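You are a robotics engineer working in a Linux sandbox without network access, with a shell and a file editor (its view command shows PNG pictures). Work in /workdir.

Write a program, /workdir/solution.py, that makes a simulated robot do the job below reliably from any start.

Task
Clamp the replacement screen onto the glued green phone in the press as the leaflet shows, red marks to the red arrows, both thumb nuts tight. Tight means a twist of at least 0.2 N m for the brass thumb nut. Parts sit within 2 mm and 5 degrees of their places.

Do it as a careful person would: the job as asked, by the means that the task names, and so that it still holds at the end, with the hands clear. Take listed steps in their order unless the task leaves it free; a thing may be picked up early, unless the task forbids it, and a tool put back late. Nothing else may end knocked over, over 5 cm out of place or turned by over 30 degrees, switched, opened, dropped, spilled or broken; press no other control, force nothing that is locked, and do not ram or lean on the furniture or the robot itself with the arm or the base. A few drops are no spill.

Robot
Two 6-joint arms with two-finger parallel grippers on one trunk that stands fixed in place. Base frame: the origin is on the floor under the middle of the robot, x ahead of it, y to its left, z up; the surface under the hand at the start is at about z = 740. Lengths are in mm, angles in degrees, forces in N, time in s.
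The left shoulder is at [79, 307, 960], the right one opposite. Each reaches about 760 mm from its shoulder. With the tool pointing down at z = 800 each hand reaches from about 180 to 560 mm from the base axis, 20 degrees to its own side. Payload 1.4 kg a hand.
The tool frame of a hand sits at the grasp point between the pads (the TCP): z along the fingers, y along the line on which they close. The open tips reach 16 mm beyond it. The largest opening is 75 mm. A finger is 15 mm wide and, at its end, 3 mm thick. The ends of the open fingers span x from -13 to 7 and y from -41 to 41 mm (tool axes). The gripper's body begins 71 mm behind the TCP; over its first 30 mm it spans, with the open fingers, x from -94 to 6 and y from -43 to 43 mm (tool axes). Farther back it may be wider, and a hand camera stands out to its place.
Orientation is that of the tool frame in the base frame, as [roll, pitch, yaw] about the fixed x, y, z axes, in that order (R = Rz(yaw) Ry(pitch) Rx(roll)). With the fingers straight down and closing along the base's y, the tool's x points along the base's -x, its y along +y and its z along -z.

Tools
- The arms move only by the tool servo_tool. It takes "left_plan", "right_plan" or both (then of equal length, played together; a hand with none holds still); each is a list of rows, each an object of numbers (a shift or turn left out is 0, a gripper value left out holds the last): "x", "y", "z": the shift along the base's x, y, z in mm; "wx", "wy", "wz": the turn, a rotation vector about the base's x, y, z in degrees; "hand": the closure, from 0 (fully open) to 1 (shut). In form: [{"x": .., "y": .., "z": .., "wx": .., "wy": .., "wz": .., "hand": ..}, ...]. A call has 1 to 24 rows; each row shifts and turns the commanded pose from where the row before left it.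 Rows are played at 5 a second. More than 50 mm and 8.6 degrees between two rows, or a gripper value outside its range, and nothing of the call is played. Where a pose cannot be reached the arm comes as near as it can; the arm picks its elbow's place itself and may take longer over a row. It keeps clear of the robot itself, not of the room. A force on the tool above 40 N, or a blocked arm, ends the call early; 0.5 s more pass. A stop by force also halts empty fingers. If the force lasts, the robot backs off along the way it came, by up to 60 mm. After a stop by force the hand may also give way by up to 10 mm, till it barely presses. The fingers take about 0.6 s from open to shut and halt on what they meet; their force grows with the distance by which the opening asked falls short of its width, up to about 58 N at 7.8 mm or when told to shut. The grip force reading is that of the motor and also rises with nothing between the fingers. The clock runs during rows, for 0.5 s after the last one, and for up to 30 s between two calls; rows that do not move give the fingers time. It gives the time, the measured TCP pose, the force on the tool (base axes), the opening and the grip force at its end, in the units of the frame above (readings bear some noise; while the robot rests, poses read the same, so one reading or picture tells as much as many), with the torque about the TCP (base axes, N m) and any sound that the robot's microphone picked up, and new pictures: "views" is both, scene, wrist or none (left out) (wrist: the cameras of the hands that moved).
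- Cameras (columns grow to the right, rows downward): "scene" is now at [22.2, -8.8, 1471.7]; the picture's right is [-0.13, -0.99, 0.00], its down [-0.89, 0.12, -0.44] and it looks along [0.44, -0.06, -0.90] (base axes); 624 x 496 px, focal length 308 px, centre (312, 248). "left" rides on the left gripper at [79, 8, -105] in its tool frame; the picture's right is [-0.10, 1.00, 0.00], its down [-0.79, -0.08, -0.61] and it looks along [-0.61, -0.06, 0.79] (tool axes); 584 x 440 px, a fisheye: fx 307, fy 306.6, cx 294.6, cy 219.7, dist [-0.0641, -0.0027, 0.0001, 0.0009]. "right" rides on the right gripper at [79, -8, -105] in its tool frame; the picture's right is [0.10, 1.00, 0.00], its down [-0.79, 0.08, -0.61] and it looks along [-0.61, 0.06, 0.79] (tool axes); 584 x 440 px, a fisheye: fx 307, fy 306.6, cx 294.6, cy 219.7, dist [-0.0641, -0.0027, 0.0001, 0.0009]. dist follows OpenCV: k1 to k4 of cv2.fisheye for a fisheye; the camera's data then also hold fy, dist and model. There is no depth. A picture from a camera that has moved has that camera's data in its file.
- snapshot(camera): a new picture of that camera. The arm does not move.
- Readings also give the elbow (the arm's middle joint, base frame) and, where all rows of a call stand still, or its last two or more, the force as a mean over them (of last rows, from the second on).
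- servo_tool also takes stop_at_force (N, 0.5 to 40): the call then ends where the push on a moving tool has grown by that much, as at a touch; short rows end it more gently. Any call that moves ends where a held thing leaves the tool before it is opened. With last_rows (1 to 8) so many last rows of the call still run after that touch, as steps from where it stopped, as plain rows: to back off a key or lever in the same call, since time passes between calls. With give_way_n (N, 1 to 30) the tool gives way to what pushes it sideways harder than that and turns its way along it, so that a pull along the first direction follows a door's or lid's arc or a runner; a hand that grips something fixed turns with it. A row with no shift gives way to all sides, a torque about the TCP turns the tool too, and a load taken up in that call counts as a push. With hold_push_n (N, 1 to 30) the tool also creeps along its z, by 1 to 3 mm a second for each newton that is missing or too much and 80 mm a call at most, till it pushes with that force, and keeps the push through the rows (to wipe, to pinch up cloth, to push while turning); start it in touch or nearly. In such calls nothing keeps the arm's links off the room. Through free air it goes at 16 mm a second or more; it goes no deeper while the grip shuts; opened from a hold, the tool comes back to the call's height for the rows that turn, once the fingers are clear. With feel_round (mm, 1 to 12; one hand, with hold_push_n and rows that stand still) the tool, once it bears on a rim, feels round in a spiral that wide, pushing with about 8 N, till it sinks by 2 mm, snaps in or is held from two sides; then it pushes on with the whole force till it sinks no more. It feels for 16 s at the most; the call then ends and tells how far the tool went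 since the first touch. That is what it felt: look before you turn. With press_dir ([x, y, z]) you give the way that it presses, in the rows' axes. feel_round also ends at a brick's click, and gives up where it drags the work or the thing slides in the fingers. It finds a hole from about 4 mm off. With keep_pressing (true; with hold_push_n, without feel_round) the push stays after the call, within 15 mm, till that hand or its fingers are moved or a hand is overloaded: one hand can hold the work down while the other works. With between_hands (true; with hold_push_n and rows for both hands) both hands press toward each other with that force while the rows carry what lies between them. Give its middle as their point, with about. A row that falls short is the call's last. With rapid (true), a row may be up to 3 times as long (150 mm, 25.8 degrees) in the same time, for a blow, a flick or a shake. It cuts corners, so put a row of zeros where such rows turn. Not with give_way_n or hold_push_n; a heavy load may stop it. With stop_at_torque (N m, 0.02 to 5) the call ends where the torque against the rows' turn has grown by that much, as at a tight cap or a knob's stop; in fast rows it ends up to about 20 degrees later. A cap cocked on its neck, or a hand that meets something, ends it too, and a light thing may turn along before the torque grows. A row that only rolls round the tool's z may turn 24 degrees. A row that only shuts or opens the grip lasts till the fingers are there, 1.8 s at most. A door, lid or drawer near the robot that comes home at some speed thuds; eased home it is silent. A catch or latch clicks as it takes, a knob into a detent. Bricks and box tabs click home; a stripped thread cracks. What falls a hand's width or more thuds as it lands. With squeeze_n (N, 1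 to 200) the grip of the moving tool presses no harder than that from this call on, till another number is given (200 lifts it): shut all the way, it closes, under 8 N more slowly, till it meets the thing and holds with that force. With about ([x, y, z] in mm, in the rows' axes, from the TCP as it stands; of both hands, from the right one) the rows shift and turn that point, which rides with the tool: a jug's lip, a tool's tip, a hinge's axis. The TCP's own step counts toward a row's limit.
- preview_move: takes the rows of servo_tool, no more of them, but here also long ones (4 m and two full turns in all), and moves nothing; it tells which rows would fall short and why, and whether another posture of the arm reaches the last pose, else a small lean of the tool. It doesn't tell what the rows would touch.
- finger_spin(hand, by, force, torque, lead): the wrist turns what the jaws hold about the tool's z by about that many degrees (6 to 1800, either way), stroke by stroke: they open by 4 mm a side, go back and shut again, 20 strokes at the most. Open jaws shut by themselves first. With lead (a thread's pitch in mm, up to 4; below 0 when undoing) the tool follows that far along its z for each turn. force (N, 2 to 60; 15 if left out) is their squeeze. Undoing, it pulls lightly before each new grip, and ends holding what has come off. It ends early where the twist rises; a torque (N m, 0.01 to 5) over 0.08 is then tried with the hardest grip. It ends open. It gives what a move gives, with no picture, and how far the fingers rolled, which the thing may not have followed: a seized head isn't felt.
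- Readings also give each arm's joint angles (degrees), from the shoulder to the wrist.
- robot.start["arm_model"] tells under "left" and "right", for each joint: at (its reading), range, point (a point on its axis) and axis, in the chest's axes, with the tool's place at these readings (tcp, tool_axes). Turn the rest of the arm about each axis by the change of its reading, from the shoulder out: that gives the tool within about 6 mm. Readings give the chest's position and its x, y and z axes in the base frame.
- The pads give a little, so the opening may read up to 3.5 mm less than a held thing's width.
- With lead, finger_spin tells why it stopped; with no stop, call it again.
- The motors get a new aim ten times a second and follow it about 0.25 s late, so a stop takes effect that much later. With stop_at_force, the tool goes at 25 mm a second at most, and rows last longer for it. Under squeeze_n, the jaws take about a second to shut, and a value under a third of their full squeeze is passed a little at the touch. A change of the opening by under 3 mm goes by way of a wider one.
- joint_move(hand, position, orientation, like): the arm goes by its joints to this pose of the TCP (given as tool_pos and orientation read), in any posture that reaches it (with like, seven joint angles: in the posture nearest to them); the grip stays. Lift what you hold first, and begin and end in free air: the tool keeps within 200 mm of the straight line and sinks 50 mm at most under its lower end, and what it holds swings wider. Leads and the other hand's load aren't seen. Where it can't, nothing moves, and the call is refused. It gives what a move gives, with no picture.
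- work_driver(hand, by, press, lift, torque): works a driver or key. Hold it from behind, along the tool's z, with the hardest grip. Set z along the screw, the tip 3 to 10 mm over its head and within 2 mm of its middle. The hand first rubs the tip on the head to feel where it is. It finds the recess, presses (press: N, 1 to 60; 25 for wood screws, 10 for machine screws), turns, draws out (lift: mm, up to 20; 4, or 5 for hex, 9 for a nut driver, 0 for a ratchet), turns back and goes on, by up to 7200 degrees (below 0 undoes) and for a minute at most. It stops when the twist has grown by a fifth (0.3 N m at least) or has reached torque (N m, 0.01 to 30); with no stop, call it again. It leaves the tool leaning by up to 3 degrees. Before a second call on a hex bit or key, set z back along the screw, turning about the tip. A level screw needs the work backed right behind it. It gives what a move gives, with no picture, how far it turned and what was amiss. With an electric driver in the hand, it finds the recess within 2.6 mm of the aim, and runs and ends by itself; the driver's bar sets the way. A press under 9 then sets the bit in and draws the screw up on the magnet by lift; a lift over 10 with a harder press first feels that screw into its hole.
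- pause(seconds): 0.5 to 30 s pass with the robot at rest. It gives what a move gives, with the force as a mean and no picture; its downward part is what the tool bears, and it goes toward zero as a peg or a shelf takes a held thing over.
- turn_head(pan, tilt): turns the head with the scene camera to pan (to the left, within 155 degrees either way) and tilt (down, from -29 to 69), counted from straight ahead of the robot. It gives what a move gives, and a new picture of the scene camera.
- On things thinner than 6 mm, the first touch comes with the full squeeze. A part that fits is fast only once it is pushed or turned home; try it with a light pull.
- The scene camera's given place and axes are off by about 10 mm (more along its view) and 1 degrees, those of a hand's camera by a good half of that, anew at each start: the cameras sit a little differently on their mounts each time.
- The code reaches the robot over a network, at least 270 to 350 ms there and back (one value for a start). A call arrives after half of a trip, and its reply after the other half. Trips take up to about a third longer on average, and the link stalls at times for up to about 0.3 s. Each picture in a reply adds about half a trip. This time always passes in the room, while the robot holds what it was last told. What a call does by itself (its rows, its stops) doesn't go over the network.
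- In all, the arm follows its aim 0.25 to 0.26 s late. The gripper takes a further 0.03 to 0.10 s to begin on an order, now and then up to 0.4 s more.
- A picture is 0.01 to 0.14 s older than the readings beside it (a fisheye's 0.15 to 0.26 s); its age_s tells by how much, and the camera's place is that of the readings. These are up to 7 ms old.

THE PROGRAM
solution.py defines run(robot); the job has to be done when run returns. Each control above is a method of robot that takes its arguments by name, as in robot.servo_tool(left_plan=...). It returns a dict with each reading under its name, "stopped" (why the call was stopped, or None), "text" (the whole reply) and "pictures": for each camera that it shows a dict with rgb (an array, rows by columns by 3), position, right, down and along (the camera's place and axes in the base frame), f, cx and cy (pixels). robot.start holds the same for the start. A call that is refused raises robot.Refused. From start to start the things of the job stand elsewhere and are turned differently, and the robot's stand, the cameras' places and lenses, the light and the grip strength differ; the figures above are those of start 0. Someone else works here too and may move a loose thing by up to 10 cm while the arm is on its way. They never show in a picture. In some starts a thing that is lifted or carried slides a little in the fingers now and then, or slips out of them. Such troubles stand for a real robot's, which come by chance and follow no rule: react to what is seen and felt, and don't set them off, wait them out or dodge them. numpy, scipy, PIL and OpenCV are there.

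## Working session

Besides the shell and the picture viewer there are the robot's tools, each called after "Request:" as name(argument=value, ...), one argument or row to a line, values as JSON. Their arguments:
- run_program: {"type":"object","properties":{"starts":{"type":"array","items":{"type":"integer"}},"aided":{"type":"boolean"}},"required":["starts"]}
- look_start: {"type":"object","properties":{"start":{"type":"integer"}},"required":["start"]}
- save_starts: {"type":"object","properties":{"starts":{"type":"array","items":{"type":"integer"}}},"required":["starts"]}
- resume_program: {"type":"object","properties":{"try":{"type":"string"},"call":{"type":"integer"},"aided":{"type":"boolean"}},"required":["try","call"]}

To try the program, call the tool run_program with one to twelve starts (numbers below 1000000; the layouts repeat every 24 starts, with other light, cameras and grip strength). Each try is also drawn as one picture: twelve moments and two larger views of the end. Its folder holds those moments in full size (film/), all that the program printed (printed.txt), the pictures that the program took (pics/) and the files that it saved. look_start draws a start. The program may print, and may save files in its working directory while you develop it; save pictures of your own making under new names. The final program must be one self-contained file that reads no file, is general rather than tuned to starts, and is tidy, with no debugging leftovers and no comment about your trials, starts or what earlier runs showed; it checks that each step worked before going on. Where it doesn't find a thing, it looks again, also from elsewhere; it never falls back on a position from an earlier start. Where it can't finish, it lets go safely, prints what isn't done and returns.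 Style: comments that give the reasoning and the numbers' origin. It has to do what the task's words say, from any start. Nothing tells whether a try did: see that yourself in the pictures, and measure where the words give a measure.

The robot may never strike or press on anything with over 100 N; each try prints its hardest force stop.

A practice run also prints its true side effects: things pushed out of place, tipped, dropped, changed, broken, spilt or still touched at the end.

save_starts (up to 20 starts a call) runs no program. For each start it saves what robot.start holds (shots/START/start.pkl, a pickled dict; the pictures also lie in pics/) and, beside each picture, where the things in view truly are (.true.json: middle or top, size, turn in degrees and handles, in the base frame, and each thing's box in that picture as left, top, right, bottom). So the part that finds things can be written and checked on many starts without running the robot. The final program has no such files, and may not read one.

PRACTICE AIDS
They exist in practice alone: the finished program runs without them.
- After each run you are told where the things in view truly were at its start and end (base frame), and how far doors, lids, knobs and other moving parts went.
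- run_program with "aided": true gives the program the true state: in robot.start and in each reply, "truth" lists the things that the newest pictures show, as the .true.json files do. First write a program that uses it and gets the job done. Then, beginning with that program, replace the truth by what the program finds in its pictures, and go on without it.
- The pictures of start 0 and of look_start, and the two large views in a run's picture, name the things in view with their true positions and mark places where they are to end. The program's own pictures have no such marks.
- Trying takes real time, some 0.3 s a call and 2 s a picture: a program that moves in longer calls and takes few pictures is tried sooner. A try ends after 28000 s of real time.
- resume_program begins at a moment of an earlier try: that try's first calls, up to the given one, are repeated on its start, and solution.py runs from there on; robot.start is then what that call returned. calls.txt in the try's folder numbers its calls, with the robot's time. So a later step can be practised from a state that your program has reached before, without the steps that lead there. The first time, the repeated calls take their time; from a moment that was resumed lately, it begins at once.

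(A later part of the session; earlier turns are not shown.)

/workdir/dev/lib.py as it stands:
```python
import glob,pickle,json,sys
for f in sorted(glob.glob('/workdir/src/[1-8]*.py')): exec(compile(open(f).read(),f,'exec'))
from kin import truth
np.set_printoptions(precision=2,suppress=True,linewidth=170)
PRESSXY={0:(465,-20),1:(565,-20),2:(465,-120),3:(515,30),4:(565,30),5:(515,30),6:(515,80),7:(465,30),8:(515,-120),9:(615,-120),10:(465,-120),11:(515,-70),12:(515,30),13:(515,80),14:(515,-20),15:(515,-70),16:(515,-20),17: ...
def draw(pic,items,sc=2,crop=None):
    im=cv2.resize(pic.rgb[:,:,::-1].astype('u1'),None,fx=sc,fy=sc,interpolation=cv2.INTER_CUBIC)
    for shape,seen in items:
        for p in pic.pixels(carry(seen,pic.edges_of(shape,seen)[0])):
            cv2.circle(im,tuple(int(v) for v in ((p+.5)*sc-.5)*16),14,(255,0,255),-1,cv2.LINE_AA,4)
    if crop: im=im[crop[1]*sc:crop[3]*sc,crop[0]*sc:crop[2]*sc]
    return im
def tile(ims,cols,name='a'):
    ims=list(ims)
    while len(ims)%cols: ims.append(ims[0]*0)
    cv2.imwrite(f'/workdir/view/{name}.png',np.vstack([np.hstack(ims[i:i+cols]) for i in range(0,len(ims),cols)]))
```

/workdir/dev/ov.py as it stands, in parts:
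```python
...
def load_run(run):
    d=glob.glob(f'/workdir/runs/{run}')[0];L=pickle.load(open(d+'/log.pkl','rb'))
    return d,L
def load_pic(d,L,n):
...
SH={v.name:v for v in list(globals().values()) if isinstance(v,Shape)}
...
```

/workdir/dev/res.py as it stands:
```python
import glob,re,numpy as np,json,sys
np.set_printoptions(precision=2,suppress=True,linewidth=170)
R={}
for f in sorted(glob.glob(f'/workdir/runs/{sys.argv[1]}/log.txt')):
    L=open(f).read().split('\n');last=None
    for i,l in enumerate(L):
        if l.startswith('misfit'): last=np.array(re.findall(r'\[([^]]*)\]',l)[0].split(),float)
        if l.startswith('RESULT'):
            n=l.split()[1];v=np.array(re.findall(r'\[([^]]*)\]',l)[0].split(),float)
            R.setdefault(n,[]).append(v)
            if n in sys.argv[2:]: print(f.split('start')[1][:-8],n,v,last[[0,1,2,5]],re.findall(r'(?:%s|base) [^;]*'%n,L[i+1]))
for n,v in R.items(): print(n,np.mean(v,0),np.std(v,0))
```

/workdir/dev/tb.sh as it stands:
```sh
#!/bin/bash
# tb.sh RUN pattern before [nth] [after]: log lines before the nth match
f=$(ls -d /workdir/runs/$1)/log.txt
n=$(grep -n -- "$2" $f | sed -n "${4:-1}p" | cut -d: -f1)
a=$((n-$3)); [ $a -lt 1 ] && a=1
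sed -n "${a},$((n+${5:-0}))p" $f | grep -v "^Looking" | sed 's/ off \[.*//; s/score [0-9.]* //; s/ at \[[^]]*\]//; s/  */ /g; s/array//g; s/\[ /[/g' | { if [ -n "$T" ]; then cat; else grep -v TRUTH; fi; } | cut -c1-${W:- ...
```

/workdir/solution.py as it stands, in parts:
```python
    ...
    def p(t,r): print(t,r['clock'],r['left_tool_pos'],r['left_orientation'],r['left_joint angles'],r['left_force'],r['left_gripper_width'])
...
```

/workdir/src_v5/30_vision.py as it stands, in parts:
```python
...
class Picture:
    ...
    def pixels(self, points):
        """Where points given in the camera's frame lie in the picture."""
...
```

```bash
cd /workdir && cat dev/mk26.py | head -70; cat dev/sub.py; ls dev/p*.py | tail -3; for s in 8 16; do grep -v "see#\|settle\|misfit" runs/042_start$s/log.txt | cut -c1-150 | head -50; done
```

```text
import textwrap
s=open('/workdir/src/60_steps.py').read();f=textwrap.dedent(s[s.index('    def place_part'):s.index('        for attempt in range(45)')])
open('/workdir/dev/e26.py','w').write(f+'''
    rng=np.random.default_rng(1)
    for trial in range(7):
        play=.8
        for attempt in range(10):
            seen=misfit()
            if not self.nudge(arm,error): break
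        arm.sink(off(arm.joints)[2]+(3 if trial%2 else 6))
        out='TRIAL %d'%trial
        for stage in (0,7,12,16):
            if stage:
                base=arm.true_tool(arm.aim);aim=arm.aim
                for k in np.r_[0:16]:
                    a=k*np.pi/6+trial;r=stage*min(1,(k+1)/3)
                    arm.aim_at(np.clip(arm.solve(shift(r*np.cos(a),r*np.sin(a))@base)[0],-JOINT_LIMITS,JOINT_LIMITS),1)
                arm.aim_at(aim,.1)
            a0=arm.anchor;seen=misfit();top=shape.at(seen)[:,2].max()
            out+=' | %d: %s %.1f F%.1f m%.1f'%(stage,to_step(seen)[[0,1,5]].round(1),top,arm.force[2],apart(a0,arm.anchor))
            if top<1.7: break
        print(out)
        arm.go(on_arc(hover + 3)).go(on_arc(hover), .05)
    raise ZeroDivisionError
Job.place_part=place_part
def body(r):
    j=Job(r)
    for k in range(5):
        try: j.work()
        except Trouble as t: print('TROUBLE',t);j.setbacks+=1
        except ZeroDivisionError: return
run=logged(body)
''')
def sub(f,a,b):
    f='/workdir/'+f;s=open(f).read();assert s.count(a)==1,(f,a,s.count(a));open(f,'w').write(s.replace(a,b))
def cut(f,a,b,new):
    f='/workdir/'+f;s=open(f).read();i=s.index(a);k=s.index(b,i+1) if b else len(s);open(f,'w').write(s[:i]+new+s[k:])
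dev/p41.py
dev/p42.py
dev/p43.py
== free_hands [] call 0 t None
  TRUTH free_hands phone 461,229,757 -125 t0; screen 539,173,754 -125 t0; pad 450,-442,756 -82 t0; plate 538,-430,757 -82 t0; nut 335,-89,747 -75 t0; 
== orient [] call 1 t 2.2
== survey [] call 1 t 2.2
  TRUTH survey phone 461,229,757 -125 t0; screen 539,173,754 -125 t0; pad 450,-442,756 -82 t0; plate 538,-430,757 -82 t0; nut 335,-89,747 -75 t0; nut 
  TRUTH orient phone 461,229,757 -125 t0; screen 539,173,754 -125 t0; pad 450,-442,756 -82 t0; plate 538,-430,757 -82 t0; nut 335,-89,747 -75 t0; nut 
== lay ['phone'] call 7 t 17.6
== slide_press [[400.0, -40.0, 754.0]] call 7 t 17.6
drag [-95.  85.] [-6.71  6.  ] [-0.24  1.01] [array([ 5.4, -4.8,  0.6]), array([ 2.6, -1.8,  2.8])] [0, 0]
drag [-95.  85.] [-13.44  11.97] [-1.44  1.79] [array([ 2.7, -2.1, -2.5]), array([ 5.3, -1.4,  2.8])] [-1, 1]
drag [-95.  85.] [-20.17  17.95] [-9.78  8.61] [array([10.3, -7. , -4. ]), array([ 7.5, -2.1,  1.6])] [0, 1]
drag [-95.  85.] [-26.87  23.96] [-23.08  19.99] [array([ 7.2, -5. , -2. ]), array([ 7.3, -1.3,  1.9])] [0, 1]
drag [-95.  85.] [-33.55  29.99] [-26.32  22.29] [array([ 9.2, -6.7, -3.7]), array([ 5.7, -2.2,  3.1])] [-1, 0]
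drag [-95.  85.] [-40.19  36.06] [-34.21  29.12] [array([ 4. , -4.1,  0.3]), array([ 7.6, -2.4,  2.7])] [-2, 0]
drag [-95.  85.] [-46.82  42.15] [-44.89  37.3 ] [array([ 6.2, -5.1, -0.2]), array([ 5.2, -1.6,  1.9])] [-1, 0]
drag [-95.  85.] [-53.34  48.36] [-51.12  42.54] [array([ 6.3, -5.8, -0.1]), array([ 3.1, -2.2,  1.4])] [-1, 0]
drag [-95.  85.] [-59.8   54.62] [-55.51  46.29] [array([ 5.7, -7.1,  0.6]), array([ 8. , -1.5,  0. ])] [-1, 0]
drag [-95.  85.] [-66.23  60.92] [-61.81  52.79] [array([ 6.4, -7. , -0.3]), array([ 4.6, -2.1,  1.5])] [-2, 0]
drag [-95.  85.] [-72.69  67.19] [-67.36  58.95] [array([ 5.7, -7.1, -1. ]), array([ 9. , -1.5, -0.8])] [-1, 0]
drag [-95.  85.] [-79.24  73.36] [-75.83  65.61] [array([ 5. , -5.3,  0.2]), array([-0.5, -3.9, -2.6])] [-2, 0]
drag [-95.  85.] [-85.57  79.76] [-83.76  74.09] [array([ 4.1, -3.7, -0.3]), array([ 6.5, -1.7,  0.5])] [-1, 0]
drag [-95.  85.] [-92.02  86.03] [-86.66  77.56] [array([ 5.7, -6.1, -0.3]), array([ 4.9, -2.8,  2.3])] [-2, 0]
drag [-95.  85.] [-97.03  90.49] [-91.19  82.31] [array([ 6.4, -6.2,  0.4]), array([ 5.2, -2.8,  2.7])] [-2, 0]
drag [-95.  85.] [-99.32  92.11] [-94.69  85.01] [array([ 5.3, -5.3, -0.9]), array([ 1.7, -2.9,  1.6])] [-2, 0]
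  TRUTH slide_press phone 461,229,757 -125 t0; screen 539,173,754 -125 t0; pad 450,-442,756 -82 t0; plate 538,-430,757 -82 t0; nut 335,-89,747 -75 t0;
== pick_part ['left', 'phone', <function Job.lay.<locals>.grip at 0x7f0d7fdbbb00>] call 33 t 62.9
  TRUTH pick_part phone 461,228,757 -125 t0; screen 539,173,754 -125 t0; pad 450,-442,756 -82 t0; plate 538,-430,757 -82 t0; nut 335,-89,747 -75 t0; n
TRIAL 0 | 0: [-0.1 -0.4 -0.2] 1.3 F0.6 m1.3
TRIAL 1 | 0: [-0.6 -0.5  0.2] 3.0 F1.2 m0.5 | 7: [-0.3 -0.   0.1] 2.1 F-0.1 m0.8 | 12: [-0.1  0.2  0.1] 4.6 F0.7 m0.7 | 16: [ 0.1 -0.3  0.2] 4.5 F0.4 
TRIAL 2 | 0: [-0.4  0.  -0.3] 1.7 F0.9 m0.8
TRIAL 3 | 0: [-0.4 -0.2  0.1] 1.9 F-1.0 m0.8 | 7: [ 0.2 -0.3  0. ] 0.8 F1.7 m0.5
TRIAL 4 | 0: [-0.1  0.  -0.3] 0.7 F1.3 m0.3
TRIAL 5 | 0: [ 0.1 -0.1  0.3] 2.6 F0.5 m0.2 | 7: [0.1 0.2 0.1] 0.8 F2.5 m0.7
TRIAL 6 | 0: [-0.2 -0.2  0.1] 0.8 F1.7 m1.4
  TRUTH lay phone 422,-40,758 -86 t0; screen 539,173,754 -125 t0; pad 450,-442,756 -82 t0; plate 538,-430,757 -82 t0; nut 335,-89,747 -75 t0; nut 632,
== free_hands [] call 0 t None
  TRUTH free_hands phone 492,300,757 -102 t0; screen 586,281,754 -102 t0; pad 480,-279,756 -94 t0; plate 567,-285,757 -94 t0; nut 610,-110,747 39 t0; 
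== orient [] call 1 t 2.6
== survey [] call 1 t 2.6
  TRUTH survey phone 492,300,757 -102 t0; screen 586,281,754 -102 t0; pad 480,-279,756 -94 t0; plate 567,-285,757 -94 t0; nut 610,-110,747 39 t0; nut 
  TRUTH orient phone 492,300,757 -102 t0; screen 586,281,754 -102 t0; pad 480,-279,756 -94 t0; plate 567,-285,757 -94 t0; nut 610,-110,747 39 t0; nut 
== lay ['phone'] call 7 t 17.4
== slide_press [[440.0, 10.0, 754.0]] call 7 t 17.4
drag [-60.   31.5] [-7.97  4.18] [-0.96  0.73] [array([ 2.1, -0.1, -1.3]), array([ 2.3, -1.2,  2.3])] [0, 0]
drag [-60.   31.5] [-15.95   8.34] [-2.24  1.64] [array([ 4.5, -2.8, -2.4]), array([ 5.3, -0.2,  1.5])] [-1, 0]
drag [-60.   31.5] [-23.94  12.48] [-13.73   6.96] [array([ 8. , -3. , -0.9]), array([ 2.4, -2.7,  2.7])] [-1, 0]
drag [-60.   31.5] [-31.9   16.69] [-22.15  11.03] [array([ 4. , -3.2, -1.6]), array([8.6, 0.2, 2.3])] [-1, 1]
drag [-60.   31.5] [-39.81  20.97] [-32.61  15.6 ] [array([ 8.3, -4.5, -0.6]), array([ 2.3, -2.8, -0.9])] [-1, 0]
drag [-60.   31.5] [-47.6   25.49] [-42.37  21.12] [array([ 8.3, -5.3, -2.6]), array([ 5.1, -1.9,  0.8])] [-1, 0]
drag [-60.   31.5] [-55.35  30.06] [-49.47  24.41] [array([ 7.7, -4.8, -2. ]), array([ 6.6, -1.1,  1.2])] [-1, 1]
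drag [-60.   31.5] [-61.67  34.31] [-54.61  27.56] [array([ 7.2, -4.7, -2.7]), array([9.4, 1.2, 0.2])] [-1, 1]
drag [-60.   31.5] [-64.91  36.68] [-57.41  29.12] [array([ 4. , -3.6, -2.3]), array([ 6.6, -1.6,  0.4])] [-1, 1]
drag [-60.   31.5] [-66.46  38.1 ] [-60.57  30.91] [array([ 8.4, -5.5, -3.5]), array([ 3.3, -2.9,  1.8])] [-1, 0]
  TRUTH slide_press phone 492,300,757 -102 t0; screen 586,281,754 -102 t0; pad 480,-279,756 -94 t0; plate 567,-285,757 -94 t0; nut 610,-110,747 39 t0;
== pick_part ['left', 'phone', <function Job.lay.<locals>.grip at 0x7f8feaf368e0>] call 28 t 56.1
  TRUTH pick_part phone 492,300,757 -102 t0; screen 586,281,754 -102 t0; pad 480,-279,756 -94 t0; plate 567,-285,757 -94 t0; nut 610,-110,747 39 t0; n
TRIAL 0 | 0: [-0.4 -0.1 -0.5] 0.9 F4.5 m0.9
TRIAL 1 | 0: [-0.1 -0.2  0.1] 2.1 F0.4 m1.1 | 7: [-0.5 -0.3 -0.1] 1.6 F0.7 m1.0
TRIAL 2 | 0: [0.1 0.  0.2] 1.2 F0.8 m0.9
TRIAL 3 | 0: [-0.4 -0.   0.2] 3.6 F-0.4 m0.6 | 7: [ 0.1 -0.2  0.3] 1.7 F2.2 m0.3
TRIAL 4 | 0: [-0.2 -0.3 -0.2] 1.4 F3.2 m0.4
TRIAL 5 | 0: [-0.5 -0.3  0.1] 1.6 F0.7 m0.5
TRIAL 6 | 0: [-0.3 -0.4 -0.1] 1.1 F0.6 m0.5
  TRUTH lay phone 458,9,758 -88 t0; screen 586,281,754 -102 t0; pad 480,-279,756 -94 t0; plate 567,-285,757 -94 t0; nut 610,-110,747 39 t0; nut 370,-2
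```

```bash
cd /workdir && T=1 W=230 dev/tb.sh 041_start9 TROUBLE 16 1; python dev/res.py '041*' pad screen
```

```text
 see#169 r pad share 0.89 hits 78 vs guess [-0. -0.04 0.01 0.03 0. -0.01]
 see#169 r press share 0.99 hits 119 vs guess [0.12 0.29 0.63 -0.11 0.25 -0.01]
misfit [0.23 -0.78 6.91 1. -0.78 0.17] [1.23 -1.38 -0.13 0.69 -0.58 0.33] [1.4 1. -1.4] [0.03 -1.19 -0.26 -0.08 -0.47 -0.34]
 see#171 r pad share 0.88 hits 77 vs guess [-0.02 -0.04 -0.01 -0.1 0.02 0.01]
 see#171 r press share 0.98 hits 117 vs guess [0.85 0.1 -0.4 -0.11 0.15 -0.13]
misfit [-0.23 -1.08 6.86 0.7 -0.63 0.06] [-0.81 -2.01 -0.68 0.47 -0.51 0.12] [-1.3 -0.4 0.6] [0.09 0.51 -0.36 -0.13 -0.33 0.31]
 see#173 r pad share 0.88 hits 77 vs guess [0.01 -0.03 0.03 0.04 -0.03 -0. ]
 see#173 r press share 0.97 hits 113 vs guess [0.15 0.35 0.72 0.05 -0.03 0.08]
misfit [-0.52 -0.35 7.36 0.92 -0.62 -0.01] [-0.19 -0.63 0.24 0.74 -0.65 -0.02] [0.5 0.1 -1.8] [0.06 -1.22 -0.29 -0.16 0.38 0.31]
 TRUTH place_part phone 438,-44,758 -89 t0; screen 437,-42,761 -89 t1; pad 437,-42,771 -89 t2; plate 657,-385,757 -97 t0; nut 494,-430,753 6 t0; nut 529,-462,753 -40 t0; base 438,-44,765 -89 t0; grey 544,196,746 -68 t0; black 574,
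== inspect ['right', 'pad'] call 173 t 284.8
 see#175 r press share 0.97 hits 188 vs guess [-0.13 0.25 0.61 -0.12 -0.14 0.08]
 see#175 r pad share 0.98 hits 95 vs guess [-2.13 -0.34 1.39 0.12 1.03 -0.08]
RESULT pad [-2.13 -0.34 1.39 0.12 1.03 -0.08]
 TRUTH inspect phone 438,-44,758 -89 t0; screen 437,-43,761 -89 t1; pad 438,-42,765 -89 t1; plate 657,-385,757 -97 t0; nut 494,-430,753 6 t0; nut 529,-462,753 -40 t0; base 438,-44,765 -89 t0; grey 544,196,746 -68 t0; black 574,-37
 TRUTH lay phone 438,-44,758 -89 t0; screen 437,-43,761 -89 t1; pad 438,-42,765 -89 t1; plate 657,-385,757 -97 t0; nut 494,-430,753 6 t0; nut 529,-462,753 -40 t0; base 438,-44,765 -89 t0; grey 544,196,746 -68 t0; black 574,-376,74
TROUBLE call 175 the pad has not settled in its place | work lay
1 screen [-0.49  0.59 -0.02  0.01 -0.04  0.38] [ 0.06  0.07  5.86 -0.04] ['screen 459,-18,760 -91 t0', 'base 459,-19,765 -91 t0']
1 pad [-0.25  0.48  1.02 -0.07 -0.07  0.17] [-0.14  0.28 11.99 -0.01] ['pad 460,-18,765 -91 t0', 'base 459,-19,765 -91 t0']
1 pad [-0.32  0.43  0.72  0.05  0.21  0.12] [-0.14  0.28 11.99 -0.01] ['pad 460,-18,765 -91 t0', 'base 459,-19,765 -91 t0']
12 screen [ 0.04  0.4  -0.02  0.   -0.03  0.12] [0.09 0.03 8.36 0.08] ['screen 461,-4,760 -91 t0', 'base 461,-3,765 -91 t0']
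12 pad [-0.6   0.16  0.65  0.12  0.08  0.09] [-0.23  0.22  4.53  0.09] ['pad 461,-3,765 -91 t0', 'base 461,-3,765 -91 t0']
12 pad [-0.6   0.14  0.64  0.16  0.09  0.06] [-0.23  0.22  4.53  0.09] ['pad 461,-3,765 -91 t0', 'base 461,-3,765 -91 t0']
13 screen [-0.66  0.62 -0.02  0.   -0.04  0.34] [-0.12 -0.27 11.44  0.04] ['screen 442,3,760 -93 t0', 'base 442,3,765 -93 t0']
13 pad [ 0.06 -0.42  0.73  0.3   0.15 -0.36] [ 0.27 -0.3   5.84 -0.36] ['pad 442,3,765 -94 t0', 'base 442,3,765 -93 t0']
13 pad [ 0.02 -0.41  0.74  0.11  0.14 -0.35] [ 0.27 -0.3   5.84 -0.36] ['pad 442,3,765 -94 t0', 'base 442,3,765 -93 t0']
15 screen [-0.25  0.58 -0.03  0.01 -0.04  0.36] [ 0.14 -0.52  6.99 -0.18] ['screen 452,-21,760 -87 t0', 'base 452,-22,765 -87 t0']
15 pad [-1.13 -0.72  0.87  0.08  0.14  0.39] [ 0.53 -0.19 11.38  0.15] ['pad 451,-20,765 -87 t0', 'base 452,-22,765 -87 t0']
15 pad [-1.18 -0.65  0.79  0.01  0.13  0.34] [ 0.53 -0.19 11.38  0.15] ['pad 451,-20,765 -87 t0', 'base 452,-22,765 -87 t0']
16 screen [-0.5   0.44 -0.02  0.01 -0.04  0.56] [-0.41 -0.48  7.64 -0.01] ['screen 461,8,760 -87 t0', 'base 461,8,765 -87 t0']
16 pad [-0.1  -0.21  0.72  0.3  -0.01 -0.08] [ 0.24 -0.3   4.02 -0.  ] ['pad 461,8,765 -87 t0', 'base 461,8,765 -87 t0']
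16 pad [-0.18 -0.19  0.64 -0.01 -0.01 -0.02] [ 0.24 -0.3   4.02 -0.  ] ['pad 461,8,765 -87 t0', 'base 461,8,765 -87 t0']
2 screen [-0.7   0.19 -0.03  0.01 -0.05  0.44] [-0.32 -0.31  6.24  0.05] ['screen 400,-76,760 -88 t0', 'base 401,-77,765 -88 t0']
2 pad [-0.23  0.31  0.56  0.29  0.07 -0.33] [ 0.04  0.41  5.7  -0.16] ['pad 401,-76,765 -88 t0', 'base 401,-77,765 -88 t0']
2 pad [-0.24  0.4   0.61  0.09  0.03 -0.29] [ 0.04  0.41  5.7  -0.16] ['pad 401,-76,765 -88 t0', 'base 401,-77,765 -88 t0']
3 screen [ 0.02  0.2  -0.02  0.01 -0.04  0.31] [-0.57 -0.08 13.39  0.02] ['screen 465,-1,760 -93 t0', 'base 466,-1,765 -93 t0']
3 pad [-0.04 -1.14  0.21 -0.19  0.33 -0.01] [-0.07 -0.57  7.43  0.15] ['pad 465,-1,765 -93 t0', 'base 466,-1,765 -93 t0']
38 screen [-0.37  0.75 -0.03  0.02 -0.06  0.29] [ 0.51  0.65  1.66 -0.28] ['screen 467,-13,760 -89 t0', 'base 467,-13,765 -89 t0']
38 pad [-1.1  -0.51  0.59  0.08  0.    0.05] [-0.51 -0.02  7.03  0.02] ['pad 466,-12,765 -89 t0', 'base 467,-13,765 -89 t0']
38 pad [-1.06 -0.51  0.66  0.12 -0.04 -0.  ] [-0.51 -0.02  7.03  0.02] ['pad 466,-12,765 -89 t0', 'base 467,-13,765 -89 t0']
38 pad [-1.11 -0.51  0.6   0.22 -0.01  0.03] [-0.51 -0.02  7.03  0.02] ['pad 466,-12,765 -89 t0', 'base 467,-13,765 -89 t0']
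41 screen [-0.23  0.52 -0.03  0.01 -0.05  0.38] [-0.09  0.16  7.5   0.11] ['screen 401,-72,760 -88 t0', 'base 401,-73,765 -88 t0']
41 pad [-0.49  0.01  0.71 -0.02  0.07 -0.09] [-0.24 -0.06  4.16  0.06] ['pad 401,-72,765 -88 t0', 'base 401,-73,765 -88 t0']
41 pad [-0.52 -0.03  0.84  0.04 -0.05 -0.08] [-0.24 -0.06  4.16  0.06] ['pad 401,-72,765 -88 t0', 'base 401,-73,765 -88 t0']
8 screen [-0.31  0.49 -0.04  0.02 -0.06  0.6 ] [-0.25 -0.42  6.71 -0.14] ['screen 425,-42,760 -85 t0', 'base 425,-41,765 -85 t0']
8 pad [-0.13  0.02  0.67 -0.1   0.07 -0.3 ] [-0.04 -0.11  3.37 -0.25] ['pad 425,-41,765 -85 t0', 'base 425,-41,765 -85 t0']
8 pad [-0.11  0.07  0.65 -0.24  0.16 -0.28] [-0.04 -0.11  3.37 -0.25] ['pad 425,-41,765 -85 t0', 'base 425,-41,765 -85 t0']
8 pad [-0.29 -0.03  0.59  0.09 -0.04 -0.26] [-0.04 -0.11  3.37 -0.25] ['pad 425,-41,765 -85 t0', 'base 425,-41,765 -85 t0']
9 screen [-1.82  0.33  0.01 -0.01  0.01  0.06] [ 0.67  0.2  12.17  0.25] ['screen 437,-42,761 -89 t1', 'base 438,-44,765 -89 t0']
9 pad [-2.13 -0.34  1.39  0.12  1.03 -0.08] [-0.52 -0.35  7.36 -0.01] ['pad 438,-42,765 -89 t1', 'base 438,-44,765 -89 t0']
9 pad [-2.19 -0.21  1.58 -0.12  0.79 -0.16] [-0.52 -0.35  7.36 -0.01] ['pad 438,-42,765 -89 t1', 'base 438,-44,765 -89 t0']
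9 pad [-0.12 -0.12 -1.65  0.07  0.23  0.08] [ 0.23 -0.07  4.75  0.13] ['pad 438,-44,762 -89 t0', 'base 438,-44,765 -89 t0']
9 pad [-0.14 -0.2  -1.95  0.48  0.39  0.11] [ 0.23 -0.07  4.75  0.13] ['pad 438,-44,762 -89 t0', 'base 438,-44,765 -89 t0']
9 pad [-0.17 -0.06 -1.76 -0.45  0.07  0.09] [ 0.23 -0.07  4.75  0.13] ['pad 438,-44,762 -89 t0', 'base 438,-44,765 -89 t0']
9 pad [-0.26 -0.15 -1.69  0.4   0.13  0.1 ] [ 0.23 -0.07  4.75  0.13] ['pad 438,-44,762 -89 t0', 'base 438,-44,765 -89 t0']
9 pad [-0.2  -0.14 -1.62  0.09  0.09  0.09] [ 0.23 -0.07  4.75  0.13] ['pad 438,-44,762 -89 t0', 'base 438,-44,765 -89 t0']
phone [-0.21 -0.32  0.58  0.01 -0.16 -0.06] [0.18 0.15 0.15 0.07 0.05 0.18]
screen [-0.48  0.46 -0.02  0.01 -0.04  0.35] [0.48 0.17 0.01 0.01 0.02 0.15]
pad [-0.53 -0.16  0.3   0.07  0.15 -0.03] [0.58 0.36 0.98 0.19 0.24 0.2 ]
plate [ 0.91 -0.31  0.83  0.02  0.29 -0.14] [0.34 0.4  0.33 0.36 0.16 0.1 ]
```

```bash
cd /workdir && for s in 12 13 38; do W=170 dev/tb.sh 041_start$s "TROUBLE.*stud is not" 5; done; grep -h "see#.* stud" runs/041_*/log.txt | awk '{print $7,$9}' | sort -n | tr '\n' ';'
```

```text
 see#332 r press share 0.79 hits 136 vs guess [2.45 -0.85 -0.46 0.07 -0.14 -0.05]
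 see#332 r press share 0.95 hits 87 vs guess [-0.09 0.16 -0.7 -0.08 -0.12 -0.08]
 see#334 r nut's top share 0.62 hits 13 vs guess [0.08 -0.05 0. -0.01 -0.01 -0. ]
 see#334 r stud share 0.39 hits 7 vs guess [-0.42 0.48 0. 0. 0. -0. ]
TROUBLE call 334 the stud is not where it was expected | work put_nut_on slip_nut_on see_stud see
 see#686 r nut's top share 1.00 hits 22 vs guess [4.45 -0.06 -0.01 -0.01 0. 0. ]
hop 4.461650508006642 [9.62 9.42] [2.6 1.7 0.6]
 see#691 r nut's top share 1.00 hits 22 vs guess [-0.01 -0.02 -0.01 -0.01 0. 0. ]
 see#691 r stud share 0.11 hits 2 vs guess [7.28 -4. 0. 0. -0. -0. ]
TROUBLE call 691 the stud is not where it was expected | work put_nut_on slip_nut_on see_stud see
 see#280 r press share 0.76 hits 138 vs guess [1.85 0.74 0.13 -0.42 -0.09 -0.01]
 see#280 r press share 0.94 hits 81 vs guess [0.29 -0.27 -0.05 -0.08 -0.04 -0.25]
 see#282 r nut's top share 0.62 hits 13 vs guess [0.02 0.18 -0. 0. -0. 0. ]
 see#282 r stud share 0.39 hits 7 vs guess [0.67 1.72 -0. 0. 0. -0. ]
TROUBLE call 282 the stud is not where it was expected | work put_nut_on slip_nut_on see_stud see
0.00 0;0.11 2;0.39 7;0.39 7;0.44 8;0.50 9;0.50 9;0.50 9;0.56 10;0.56 10;0.56 10;0.56 10;0.56 10;0.56 10;0.56 10;0.61 11;0.61 11;0.61 11;0.61 11;0.61 11;0.72 13;0.72 13;0.72 13;0.78 14;0.78 14;0.78 14;0.78 14;0.78 14;0.78 14;0.78 14;0.83 15;0.83 15;0.83 15;0.83 15;0.83 15;0.83 15;0.83 15;0.89 16;0.89 16;0.94 17;0.94 17;0.94 17;0.94 17;0.94 17;0.94 17;0.94 17;1.00 18;1.00 18;1.00 18;1.00 18;1.00 18;1.00 18;1.00 18;1.00 18;1.00 18;1.00 18;1.00 18;1.00 18;1.00 18;1.00 18;1.00 18;1.00 18;1.00 18;
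```

```bash
cd /workdir && cat > dev/a36.py <<'E'
import sys;sys.path.insert(0,'/workdir/dev')
from ov import *
ims=[]
for a in sys.argv[1:]:
    run,n=a.split(':');n=int(n);d,L=load_run(run);p=load_pic(d,L,n)
    e=[e for e in L if e['n']==n][-1];c=p.pixels(e['seen'][:3,3]).astype(int)
    crop=[c[0]-35,c[1]-50,c[0]+35,c[1]+20]
    for o in (0,1):
        ims.append(np.ascontiguousarray(draw(p,[(SH[x['shape']],x['seen']) for x in L if x['n']==n and o],4,crop)))
tile(ims,4)
E
python dev/a36.py 041_start12:334 041_start13:691 041_start38:282 041_start13:686; W=150 dev/tb.sh 041_start13 "TROUBLE.*stud is not" 60 | grep -v "nut's top"
```

```text
 see#629 r plate share 0.97 hits 141 vs guess [-0.77 -0.35 -0.04 0.17 -0.12 0.05]
 settle in 1 calls, to call 630 [-0.55 1.91 -0.58 0.23 0.09 0.19]
== place_part ['right', 'plate'] call 631 t 1113.6
 see#634 r plate share 0.93 hits 115 vs guess [-2.07 -0.05 0.6 -0.5 -0.35 0.15]
 see#634 r press share 1.00 hits 34 vs guess [-2.61 1.63 2.07 0.33 -0.74 -0.29]
 see#636 r plate share 0.98 hits 121 vs guess [-0.1 -0.04 -0. -0.03 0.2 0.05]
 see#636 r press share 1.00 hits 53 vs guess [1.3 0.96 0.33 0.74 -0.16 -0.05]
 see#638 r plate share 0.92 hits 114 vs guess [0.04 -0.03 -0.04 -0.07 0.06 -0.07]
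 see#638 r press share 1.00 hits 51 vs guess [-0.39 -1.43 0.17 0.29 -0.01 0.26]
misfit [-1.04 2. 28.86 0.06 0.38 -0.2 ] [0.45 0.82 0.97 -0.13 -0.08 -0.4 ] [-0.1 0.4 -2.4] [0.08 -2.03 0.25 -0.7 0.56 -0.34]
 see#640 r plate share 0.91 hits 113 vs guess [-0.06 -0.04 0.04 0.05 0.07 0.04]
 see#640 r press share 1.00 hits 57 vs guess [0.34 -0.28 -0.07 0.1 -0.1 -0.08]
lowered [0.35 -0.22 18.43 -0.53 -0.18 -0.07] 18.87000825751196 [0.8 -0.6 -1.6]
 settle in 3 calls, to call 643 [-0.41 -0.63 -0.15 -0.02 -0.44 0.12]
== inspect ['right', 'plate'] call 643 t 1135.8
 see#645 r press share 1.00 hits 158 vs guess [0.93 -0.91 0.35 0.06 -0.07 0.12]
 see#645 r plate share 0.90 hits 120 vs guess [1.04 0.34 0.55 -0.23 0.49 -0.07]
RESULT plate [1.04 0.34 0.55 -0.23 0.49 -0.07]
== put_nut_on ['right'] call 645 t 1138.8
== pick_nut ['right', [340.0, -33.0, 755.0], 0] call 645 t 1138.8
 see#647 r nut share 1.00 hits 35 vs guess [-4.51 1.43 0.77 -0. -0.01 -0. ]
 see#649 r nut share 0.78 hits 28 vs guess [0.48 3.34 -0.27 -0. -0.01 0. ]
 settle in 3 calls, to call 652 [0.94 -0.62 -0.25 -0.69 0.23 0.2 ]
 see#655 r press share 0.81 hits 139 vs guess [2.91 0.2 -0.51 -0.3 0. -0.15]
 see#655 r press share 0.99 hits 91 vs guess [-0.15 0.19 -0.65 -0.28 0.06 -0.08]
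 see#657 r stud share 0.83 hits 15 vs guess [-0.19 2.67 0. -0. 0. 0. ]
 settle in 6 calls, to call 663 [-0.44 -0.55 -1.32 0.26 0.61 0.25]
rest 9.624814084884633 [-0.24 0.56] [-0.5 0.1 3.6]
hop 9.625239034230276 [-0.2 0.12] [-0.5 0.1 3.6]
 see#669 r press share 0.78 hits 138 vs guess [-1.82 -0.49 0.1 0.35 0.47 0.38]
 see#669 r press share 0.97 hits 92 vs guess [0.35 -0.08 0.27 0.24 0.31 -0.11]
== put_nut_on ['left'] call 669 t 1178.7
== pick_nut ['right', [384.0, -295.0, 761.0], 21] call 669 t 1178.7
 see#671 r nut share 0.91 hits 32 vs guess [-7.01 -6.44 1.6 -0. -0.07 -0. ]
 see#673 r nut share 0.92 hits 33 vs guess [-0.65 1.52 1.18 0.01 -0.06 -0. ]
 settle in 2 calls, to call 675 [-0.01 0.44 0.35 -0.08 -0.01 0.03]
 see#679 r press share 0.81 hits 138 vs guess [-3.88 -1.29 0.54 -0.1 0.69 0.23]
 see#679 r press share 0.90 hits 74 vs guess [0.44 -0.59 1.04 -0.18 0.65 -0.11]
 see#681 r stud share 0.94 hits 17 vs guess [0.31 0.13 -0. -0. -0. 0. ]
 settle in 2 calls, to call 683 [-0.06 0.06 0.28 -0.5 -0.2 -0.13]
rest -2.754804216489333 [0.88 1.07] [0.8 -0.9 4. ]
 !call 685 servo_tool stopped in row 12 (right hand): it sank and bears again, or is held from two sides; the commanded pose is now the measured one [
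hop 4.461650508006642 [9.62 9.42] [2.6 1.7 0.6]
 see#691 r stud share 0.11 hits 2 vs guess [7.28 -4. 0. 0. -0. -0. ]
TROUBLE call 691 the stud is not where it was expected | work put_nut_on slip_nut_on see_stud see
```

View /workdir/view/a.png

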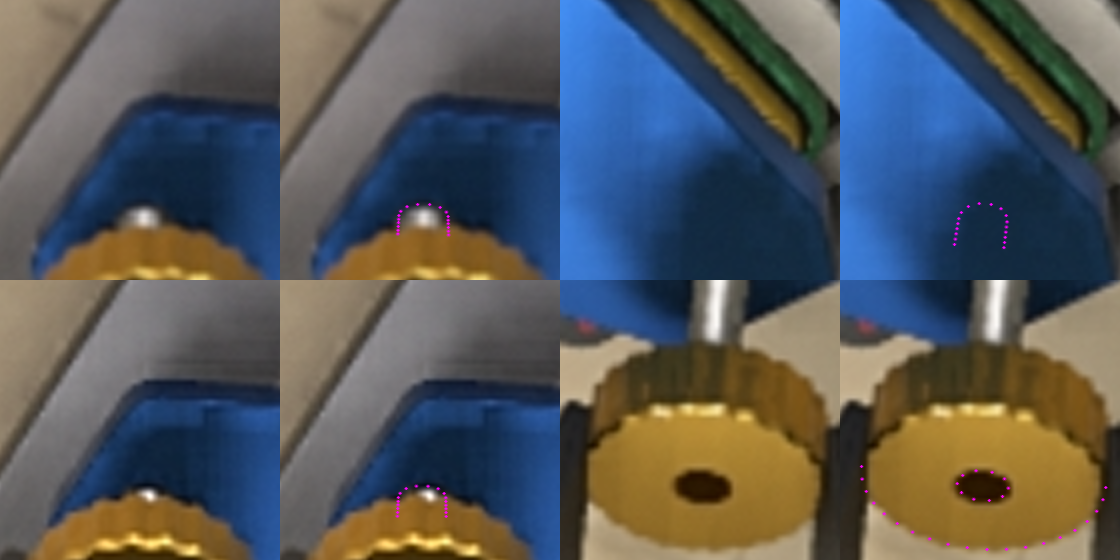

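```bash
cd /workdir && for s in 12 13; do T=1 W=150 dev/tb.sh 041_start$s "TROUBLE.*not on the screen" 8; echo; done; T=1 W=250 dev/tb.sh 041_start15 "TROUBLE.*plate is not" 12; W=200 dev/tb.sh 041_start2 "TROUBLE.*out of reach" 5;  W=300 dev/tb.sh 041_start9 "TROUBLE.*out of reach" 5
```

```text
 TRUTH lay phone 461,-3,758 -91 t0; screen 591,263,754 -125 t0; pad 450,-256,756 -89 t0; plate 538,-254,757 -89 t0; nut 651,-134,747 48 t0; nut 391,-1
== lay ['screen'] call 122 t 189.9
== pick_part ['left', 'screen', <function Job.lay.<locals>.grip at 0x7f8a72f32ac0>] call 122 t 189.9
 see#124 l screen share 0.92 hits 152 vs guess [4.51 2.13 -2.78 0.68 -0.01 0.28]
 see#126 l screen share 0.92 hits 148 vs guess [3.16 1.73 0.28 -0.25 0.13 -0.11]
 settle in 7 calls, to call 133 [2.15 -0.31 4.28 0.14 -0.39 -0.06]
 TRUTH pick_part phone 461,-3,758 -91 t0; screen 616,250,754 -118 t0; pad 450,-256,756 -89 t0; plate 538,-254,757 -89 t0; nut 651,-134,747 48 t0; nut 
 TRUTH lay phone 461,-3,758 -91 t0; screen 616,250,754 -118 t0; pad 450,-256,756 -89 t0; plate 538,-254,757 -89 t0; nut 651,-134,747 48 t0; nut 391,-1
TROUBLE call 134 the fingers shut to 0 mm, not on the screen | work lay pick_part grasp

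 TRUTH lay phone 442,3,758 -93 t0; screen 570,364,754 -80 t0; pad 445,-248,756 -81 t0; plate 531,-234,757 -81 t0; nut 385,-317,753 -136 t0; nut 342,-5
== lay ['screen'] call 503 t 857.1
== pick_part ['left', 'screen', <function Job.lay.<locals>.grip at 0x7f7c6d703c40>] call 503 t 857.1
 see#505 l screen share 0.84 hits 140 vs guess [-7.18 -2.84 -0.42 -0.89 0.17 2.3 ]
 see#507 l screen share 0.84 hits 134 vs guess [-0.38 -0.24 0.69 0.26 0.37 -0.2 ]
 settle in 4 calls, to call 511 [-0.18 -0.22 -0.36 -0.24 0.52 -0.01]
 TRUTH pick_part phone 442,3,758 -93 t0; screen 546,359,754 -78 t0; pad 445,-248,756 -81 t0; plate 531,-234,757 -81 t0; nut 385,-317,753 -136 t0; nut 
 TRUTH lay phone 442,3,758 -93 t0; screen 546,359,754 -78 t0; pad 445,-248,756 -81 t0; plate 531,-234,757 -81 t0; nut 385,-317,753 -136 t0; nut 342,-5
TROUBLE call 512 the fingers shut to 0 mm, not on the screen | work lay pick_part grasp

drag [-69.57 7.7 ] [-35.75 4.22] [-31.22 3.07] [([5.9, -0.6, -0.3])] [0]
drag [-69.57 7.7 ] [-44.69 5.3 ] [-41.2 3.61] [([6.7, -0.4, -0.9])] [0]
drag [-69.57 7.7 ] [-53.59 6.58] [-50.49 5.18] [([6.5, 0.2, -0.1])] [0]
drag [-69.57 7.7 ] [-62.52 7.76] [-58.58 6.34] [([6.8, -0.7, 1. ])] [0]
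drag [-69.57 7.7 ] [-69.11 8.58] [-65.45 6.59] [([6.2, -0.6, 0. ])] [0]
drag [-69.57 7.7 ] [-71.59 9.25] [-67.15 6.78] [([4.8, -0.6, 0.6])] [0]
 TRUTH slide_board phone 451,-21,758 -87 t0; screen 452,-21,760 -87 t0; pad 451,-20,765 -87 t0; plate 571,-377,757 -90 t0; nut 409,-435,753 26 t0; nut 407,-369,753 2 t0; black 487,-377,747 -90 t0; base 452,-22,765 -87 t0; grey 461,206,746 -106 t0
== pick_part ['right', 'plate', <function Job.lay.<locals>.grip at 0x7fd53279cea0>] call 175 t 315.4
 see#177 r plate share 1.00 hits 126 vs guess [9.06 7.94 -1.91 -0.02 0.89 0.74]
 see#179 r plate share 0.17 hits 24 vs guess [0.1 10.76 2.92 -5.7 0.07 1.59]
 TRUTH pick_part phone 451,-21,758 -87 t0; screen 452,-21,760 -87 t0; pad 451,-20,765 -87 t0; plate 571,-378,757 -90 t0; nut 409,-435,753 26 t0; nut 407,-369,753 2 t0; black 487,-377,747 -90 t0; grey 461,206,746 -106 t0; carton 860,-600,770 -87 t0; b
 TRUTH lay phone 451,-21,758 -87 t0; screen 452,-21,760 -87 t0; pad 451,-20,765 -87 t0; plate 571,-378,757 -90 t0; nut 409,-435,753 26 t0; nut 407,-369,753 2 t0; black 487,-377,747 -90 t0; grey 461,206,746 -106 t0; carton 860,-600,770 -87 t0; base 45
TROUBLE call 179 the plate is not where it was expected | work lay pick_part see_part see
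drag [53.32 -36.53] [14.89 -10.11] [1.86 -1.69] [([-6. , 6.7, 1.4]), ([-7.2, 0.8, -2.1])] [0, 0]
drag [53.32 -36.53] [22.34 -15.16] [4.24 -2.61] [([-7.7, 9.3, 3.5]), ([-5.7, 2.6, -0.8])] [0, 0]
 !call 511 servo_tool None ['left hand out of reach, approached as far as the arm can: row 1 (row 1: the arm would meet the other arm; short by 20.0 mm and 3.0 degrees)']
TROUBLE call 513 a move ended early (out of reach) | work tidy_up slide_press drag play
TROUBLE call 264 the fingers have missed the rib of the black board | work lay slide_board
== free_hands [] call 264 t 488.1
 !call 265 servo_tool None ["right hand out of reach, approached as far as the arm can: row 1 (row 1: the arm can't take that pose from this posture; short by 0.0 mm and 3.0 degrees)"]
TROUBLE call 267 a move ended early (out of reach) | work free_hands play
```

```bash
cd /workdir && grep "turns\|TROUBLE.*stay" runs/041_start13/log.txt | sed 's/\[.*//' | cut -c1-200; echo; for s in 1 12 15 16 2 3 38 41 8; do echo $s $(grep -c " turns " runs/041_start$s/log.txt) $(grep " turns " runs/041_start$s/log.txt | tail -2 | sed 's/\[.*//'); done
```

```text
 6:-0.01/0.2 12:-0.03/0.8 24:0.02/0.6 36:0.02/0.9 48:0.00/0.6 60:0.02/0.8 72:-0.02/0.5 84:0.03/0.8 96:0.02/0.7 108:-0.01/0.5 120:0.01/0.3 132:0.02/0.4 144:0.02/0.4 turns 5.90 right 
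 6:-0.02/1.0 12:-0.02/1.1 24:-0.05/0.8 36:0.01/1.3 48:0.00/1.1 60:-0.02/1.0 72:-0.01/0.9 84:0.01/0.8 96:-0.03/1.1 108:0.00/1.0 120:0.04/0.8 132:-0.01/1.2 144:0.02/0.8 turns 5.90 left 
 6:0.00/0.4 12:0.00/0.6 24:0.03/0.8 36:0.08/1.0 48:0.00/1.0 60:0.10/1.8 72:0.30/2.7 78:0.33/3.3 84:0.46/3.5 turns 6.13 right 
 6:0.00/2.0 12:0.03/1.0 24:0.02/2.0 36:0.05/1.4 48:0.07/1.8 60:0.02/1.7 72:0.15/2.2 84:0.21/2.7 90:0.29/3.1 turns 6.15 left 
 6:0.22/3.1 12:0.39/3.8 18:0.48/4.0 turns 6.20 left 
 6:0.37/2.8 12:0.24/2.3 18:0.37/3.2 24:0.70/5.1 turns 6.20 right 
 6:0.29/3.2 12:0.52/4.4 turns 6.23 left 
 6:0.29/3.4 12:0.28/2.5 18:0.36/2.8 24:0.75/4.5 turns 6.27 right 
 6:0.21/2.7 12:0.47/4.1 turns 6.27 left 
 6:0.33/2.9 12:0.22/2.8 18:0.25/2.6 24:0.46/4.1 turns 6.33 right 
 6:0.20/2.3 12:0.34/4.0 18:0.50/4.2 turns 6.32 left 
 6:0.37/3.4 12:0.27/2.4 18:0.18/2.3 30:0.55/4.5 turns 6.42 right 
 6:0.15/2.3 12:0.32/3.5 18:0.50/4.7 turns 6.37 left 
 6:0.41/3.4 12:0.33/3.4 18:0.28/2.4 24:0.38/3.2 30:0.60/5.0 turns 6.50 right 
 6:0.24/2.1 12:0.17/2.9 24:0.58/5.3 turns 6.43 left 
 6:0.45/3.9 turns 6.52 right 
 6:0.34/2.9 12:0.27/2.8 18:0.24/2.9 24:0.55/4.7 turns 6.50 left 
 6:0.45/3.7 turns 6.53 right 
 6:0.33/2.9 12:0.23/2.8 18:0.23/2.8 24:0.48/4.5 turns 6.57 left 
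TROUBLE call 1150 the nuts do not stay tight | work clamp
 6:0.41/3.6 12:0.41/3.4 18:0.32/2.5 24:0.35/2.3 30:0.48/4.3 turns 6.62 right 
 6:0.32/3.2 12:0.28/2.9 18:0.23/2.7 24:0.46/4.0 turns 6.63 left 
 6:0.44/4.0 turns 6.63 right 
 6:0.36/3.4 12:0.31/3.1 18:0.22/2.5 24:0.43/3.8 turns 6.70 left 
 6:0.66/3.8 turns 6.65 right 
 6:0.52/3.7 turns 6.72 left 

1 6 6:0.39/3.4 12:0.57/4.0 turns 6.18 right 6:0.34/2.8 12:0.35/3.8 18:0.42/4.0 turns 6.20 left
12 10 6:0.57/4.0 turns 6.27 right 6:0.45/3.9 turns 6.30 left
15 6 6:0.41/3.4 12:0.58/4.6 turns 6.18 right 6:0.35/3.0 12:0.50/3.2 turns 6.18 left
16 6 6:0.30/2.4 12:0.51/3.3 turns 6.18 right 6:0.24/3.0 12:0.33/3.6 18:0.44/4.2 turns 6.20 left
2 6 6:0.43/3.6 turns 6.17 right 6:0.37/3.5 12:0.47/4.5 turns 6.18 left
3 7 6:0.24/2.4 12:0.44/3.1 turns 6.18 left 6:0.25/2.4 12:0.25/2.5 18:0.54/4.1 turns 6.33 right
38 6 6:0.46/3.6 turns 6.17 right 6:0.44/2.7 turns 6.17 left
41 6 6:0.44/3.2 turns 6.17 right 6:0.37/3.0 12:0.47/3.4 turns 6.17 left
8 6 6:0.35/2.9 12:0.50/3.8 turns 6.18 right 6:0.39/2.4 12:0.37/3.1 18:0.53/4.0 turns 6.20 left
```

```bash
cd /workdir && grep "TRUTH tighten_nut\| turns " runs/041_start13/log.txt | sed 's/\[.*//; s/TRUTH.*plate/plate/; s/; black.*//; s/; grey.*//' | cut -c1-170 | tail -46
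```

```text
 6:0.00/0.4 12:0.00/0.6 24:0.03/0.8 36:0.08/1.0 48:0.00/1.0 60:0.10/1.8 72:0.30/2.7 78:0.33/3.3 84:0.46/3.5 turns 6.13 right 
  plate 442,2,771 -93 t0; nut 445,81,783 -37 t0; nut 437,-75,783 92 t0; base 441,3,765 -93 t0
 6:0.00/2.0 12:0.03/1.0 24:0.02/2.0 36:0.05/1.4 48:0.07/1.8 60:0.02/1.7 72:0.15/2.2 84:0.21/2.7 90:0.29/3.1 turns 6.15 left 
  plate 442,2,771 -93 t0; nut 445,81,783 -123 t0; nut 437,-75,783 92 t0; base 441,3,765 -93 t0
 6:0.22/3.1 12:0.39/3.8 18:0.48/4.0 turns 6.20 left 
  plate 442,2,771 -93 t0; nut 445,81,783 -136 t0; nut 437,-75,783 92 t0; base 441,3,765 -93 t0
 6:0.37/2.8 12:0.24/2.3 18:0.37/3.2 24:0.70/5.1 turns 6.20 right 
  plate 442,2,771 -93 t0; nut 445,81,783 -136 t0; nut 437,-75,783 90 t0; base 441,3,765 -93 t0
 6:0.29/3.2 12:0.52/4.4 turns 6.23 left 
  plate 442,2,771 -93 t0; nut 445,81,783 -138 t0; nut 437,-75,783 90 t0; base 441,3,765 -93 t0
 6:0.29/3.4 12:0.28/2.5 18:0.36/2.8 24:0.75/4.5 turns 6.27 right 
  plate 442,2,771 -93 t0; nut 445,81,783 -138 t0; nut 437,-75,783 89 t0; base 441,3,765 -93 t0
 6:0.21/2.7 12:0.47/4.1 turns 6.27 left 
  plate 442,3,771 -93 t0; nut 445,81,783 -139 t0; nut 437,-75,783 89 t0; base 441,3,765 -93 t0
 6:0.33/2.9 12:0.22/2.8 18:0.25/2.6 24:0.46/4.1 turns 6.33 right 
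  plate 442,3,771 -93 t0; nut 445,81,783 -139 t0; nut 437,-75,783 88 t0; base 441,3,765 -93 t0
 6:0.20/2.3 12:0.34/4.0 18:0.50/4.2 turns 6.32 left 
  plate 442,3,771 -93 t0; nut 445,81,783 -141 t0; nut 437,-75,783 88 t0; base 441,3,765 -93 t0
 6:0.37/3.4 12:0.27/2.4 18:0.18/2.3 30:0.55/4.5 turns 6.42 right 
  plate 441,3,771 -94 t0; nut 445,81,783 -141 t0; nut 435,-75,783 87 t0; base 440,3,765 -94 t0
 6:0.15/2.3 12:0.32/3.5 18:0.50/4.7 turns 6.37 left 
  plate 441,3,771 -94 t0; nut 445,81,783 -144 t0; nut 435,-75,783 86 t0; base 440,3,765 -94 t0
 6:0.41/3.4 12:0.33/3.4 18:0.28/2.4 24:0.38/3.2 30:0.60/5.0 turns 6.50 right 
  plate 441,3,771 -94 t0; nut 445,81,783 -144 t0; nut 435,-75,783 85 t0; base 440,3,765 -94 t0
 6:0.24/2.1 12:0.17/2.9 24:0.58/5.3 turns 6.43 left 
  plate 441,3,771 -94 t0; nut 445,81,783 -149 t0; nut 435,-75,783 85 t0; base 440,3,765 -94 t0
 6:0.45/3.9 turns 6.52 right 
  plate 441,3,771 -94 t0; nut 445,81,783 -149 t0; nut 435,-75,783 85 t0; base 440,3,765 -94 t0
 6:0.34/2.9 12:0.27/2.8 18:0.24/2.9 24:0.55/4.7 turns 6.50 left 
  plate 441,3,771 -94 t0; nut 445,81,783 -150 t0; nut 435,-75,783 85 t0; base 440,3,765 -94 t0
 6:0.45/3.7 turns 6.53 right 
  plate 441,3,771 -94 t0; nut 445,81,783 -150 t0; nut 435,-75,783 85 t0; base 440,3,765 -94 t0
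 6:0.33/2.9 12:0.23/2.8 18:0.23/2.8 24:0.48/4.5 turns 6.57 left 
  plate 441,3,771 -94 t0; nut 445,81,783 -151 t0; nut 435,-75,783 84 t0; base 440,3,765 -94 t0
 6:0.41/3.6 12:0.41/3.4 18:0.32/2.5 24:0.35/2.3 30:0.48/4.3 turns 6.62 right 
  plate 441,3,771 -94 t0; nut 445,81,783 -151 t0; nut 435,-75,783 83 t0; base 440,3,765 -94 t0
 6:0.32/3.2 12:0.28/2.9 18:0.23/2.7 24:0.46/4.0 turns 6.63 left 
  plate 441,3,771 -94 t0; nut 445,81,783 -151 t0; nut 435,-75,783 83 t0; base 440,3,765 -94 t0
 6:0.44/4.0 turns 6.63 right 
  plate 441,3,771 -94 t0; nut 445,81,783 -152 t0; nut 435,-75,783 83 t0; base 440,3,765 -94 t0
 6:0.36/3.4 12:0.31/3.1 18:0.22/2.5 24:0.43/3.8 turns 6.70 left 
  plate 441,3,771 -94 t0; nut 445,81,783 -152 t0; nut 435,-75,783 83 t0; base 440,3,765 -94 t0
 6:0.66/3.8 turns 6.65 right 
  plate 441,3,771 -94 t0; nut 445,81,783 -153 t0; nut 435,-75,783 82 t0; base 440,3,765 -94 t0
 6:0.52/3.7 turns 6.72 left 
  plate 441,3,771 -94 t0; nut 445,81,783 -153 t0; nut 435,-75,783 82 t0; base 440,3,765 -94 t0
```

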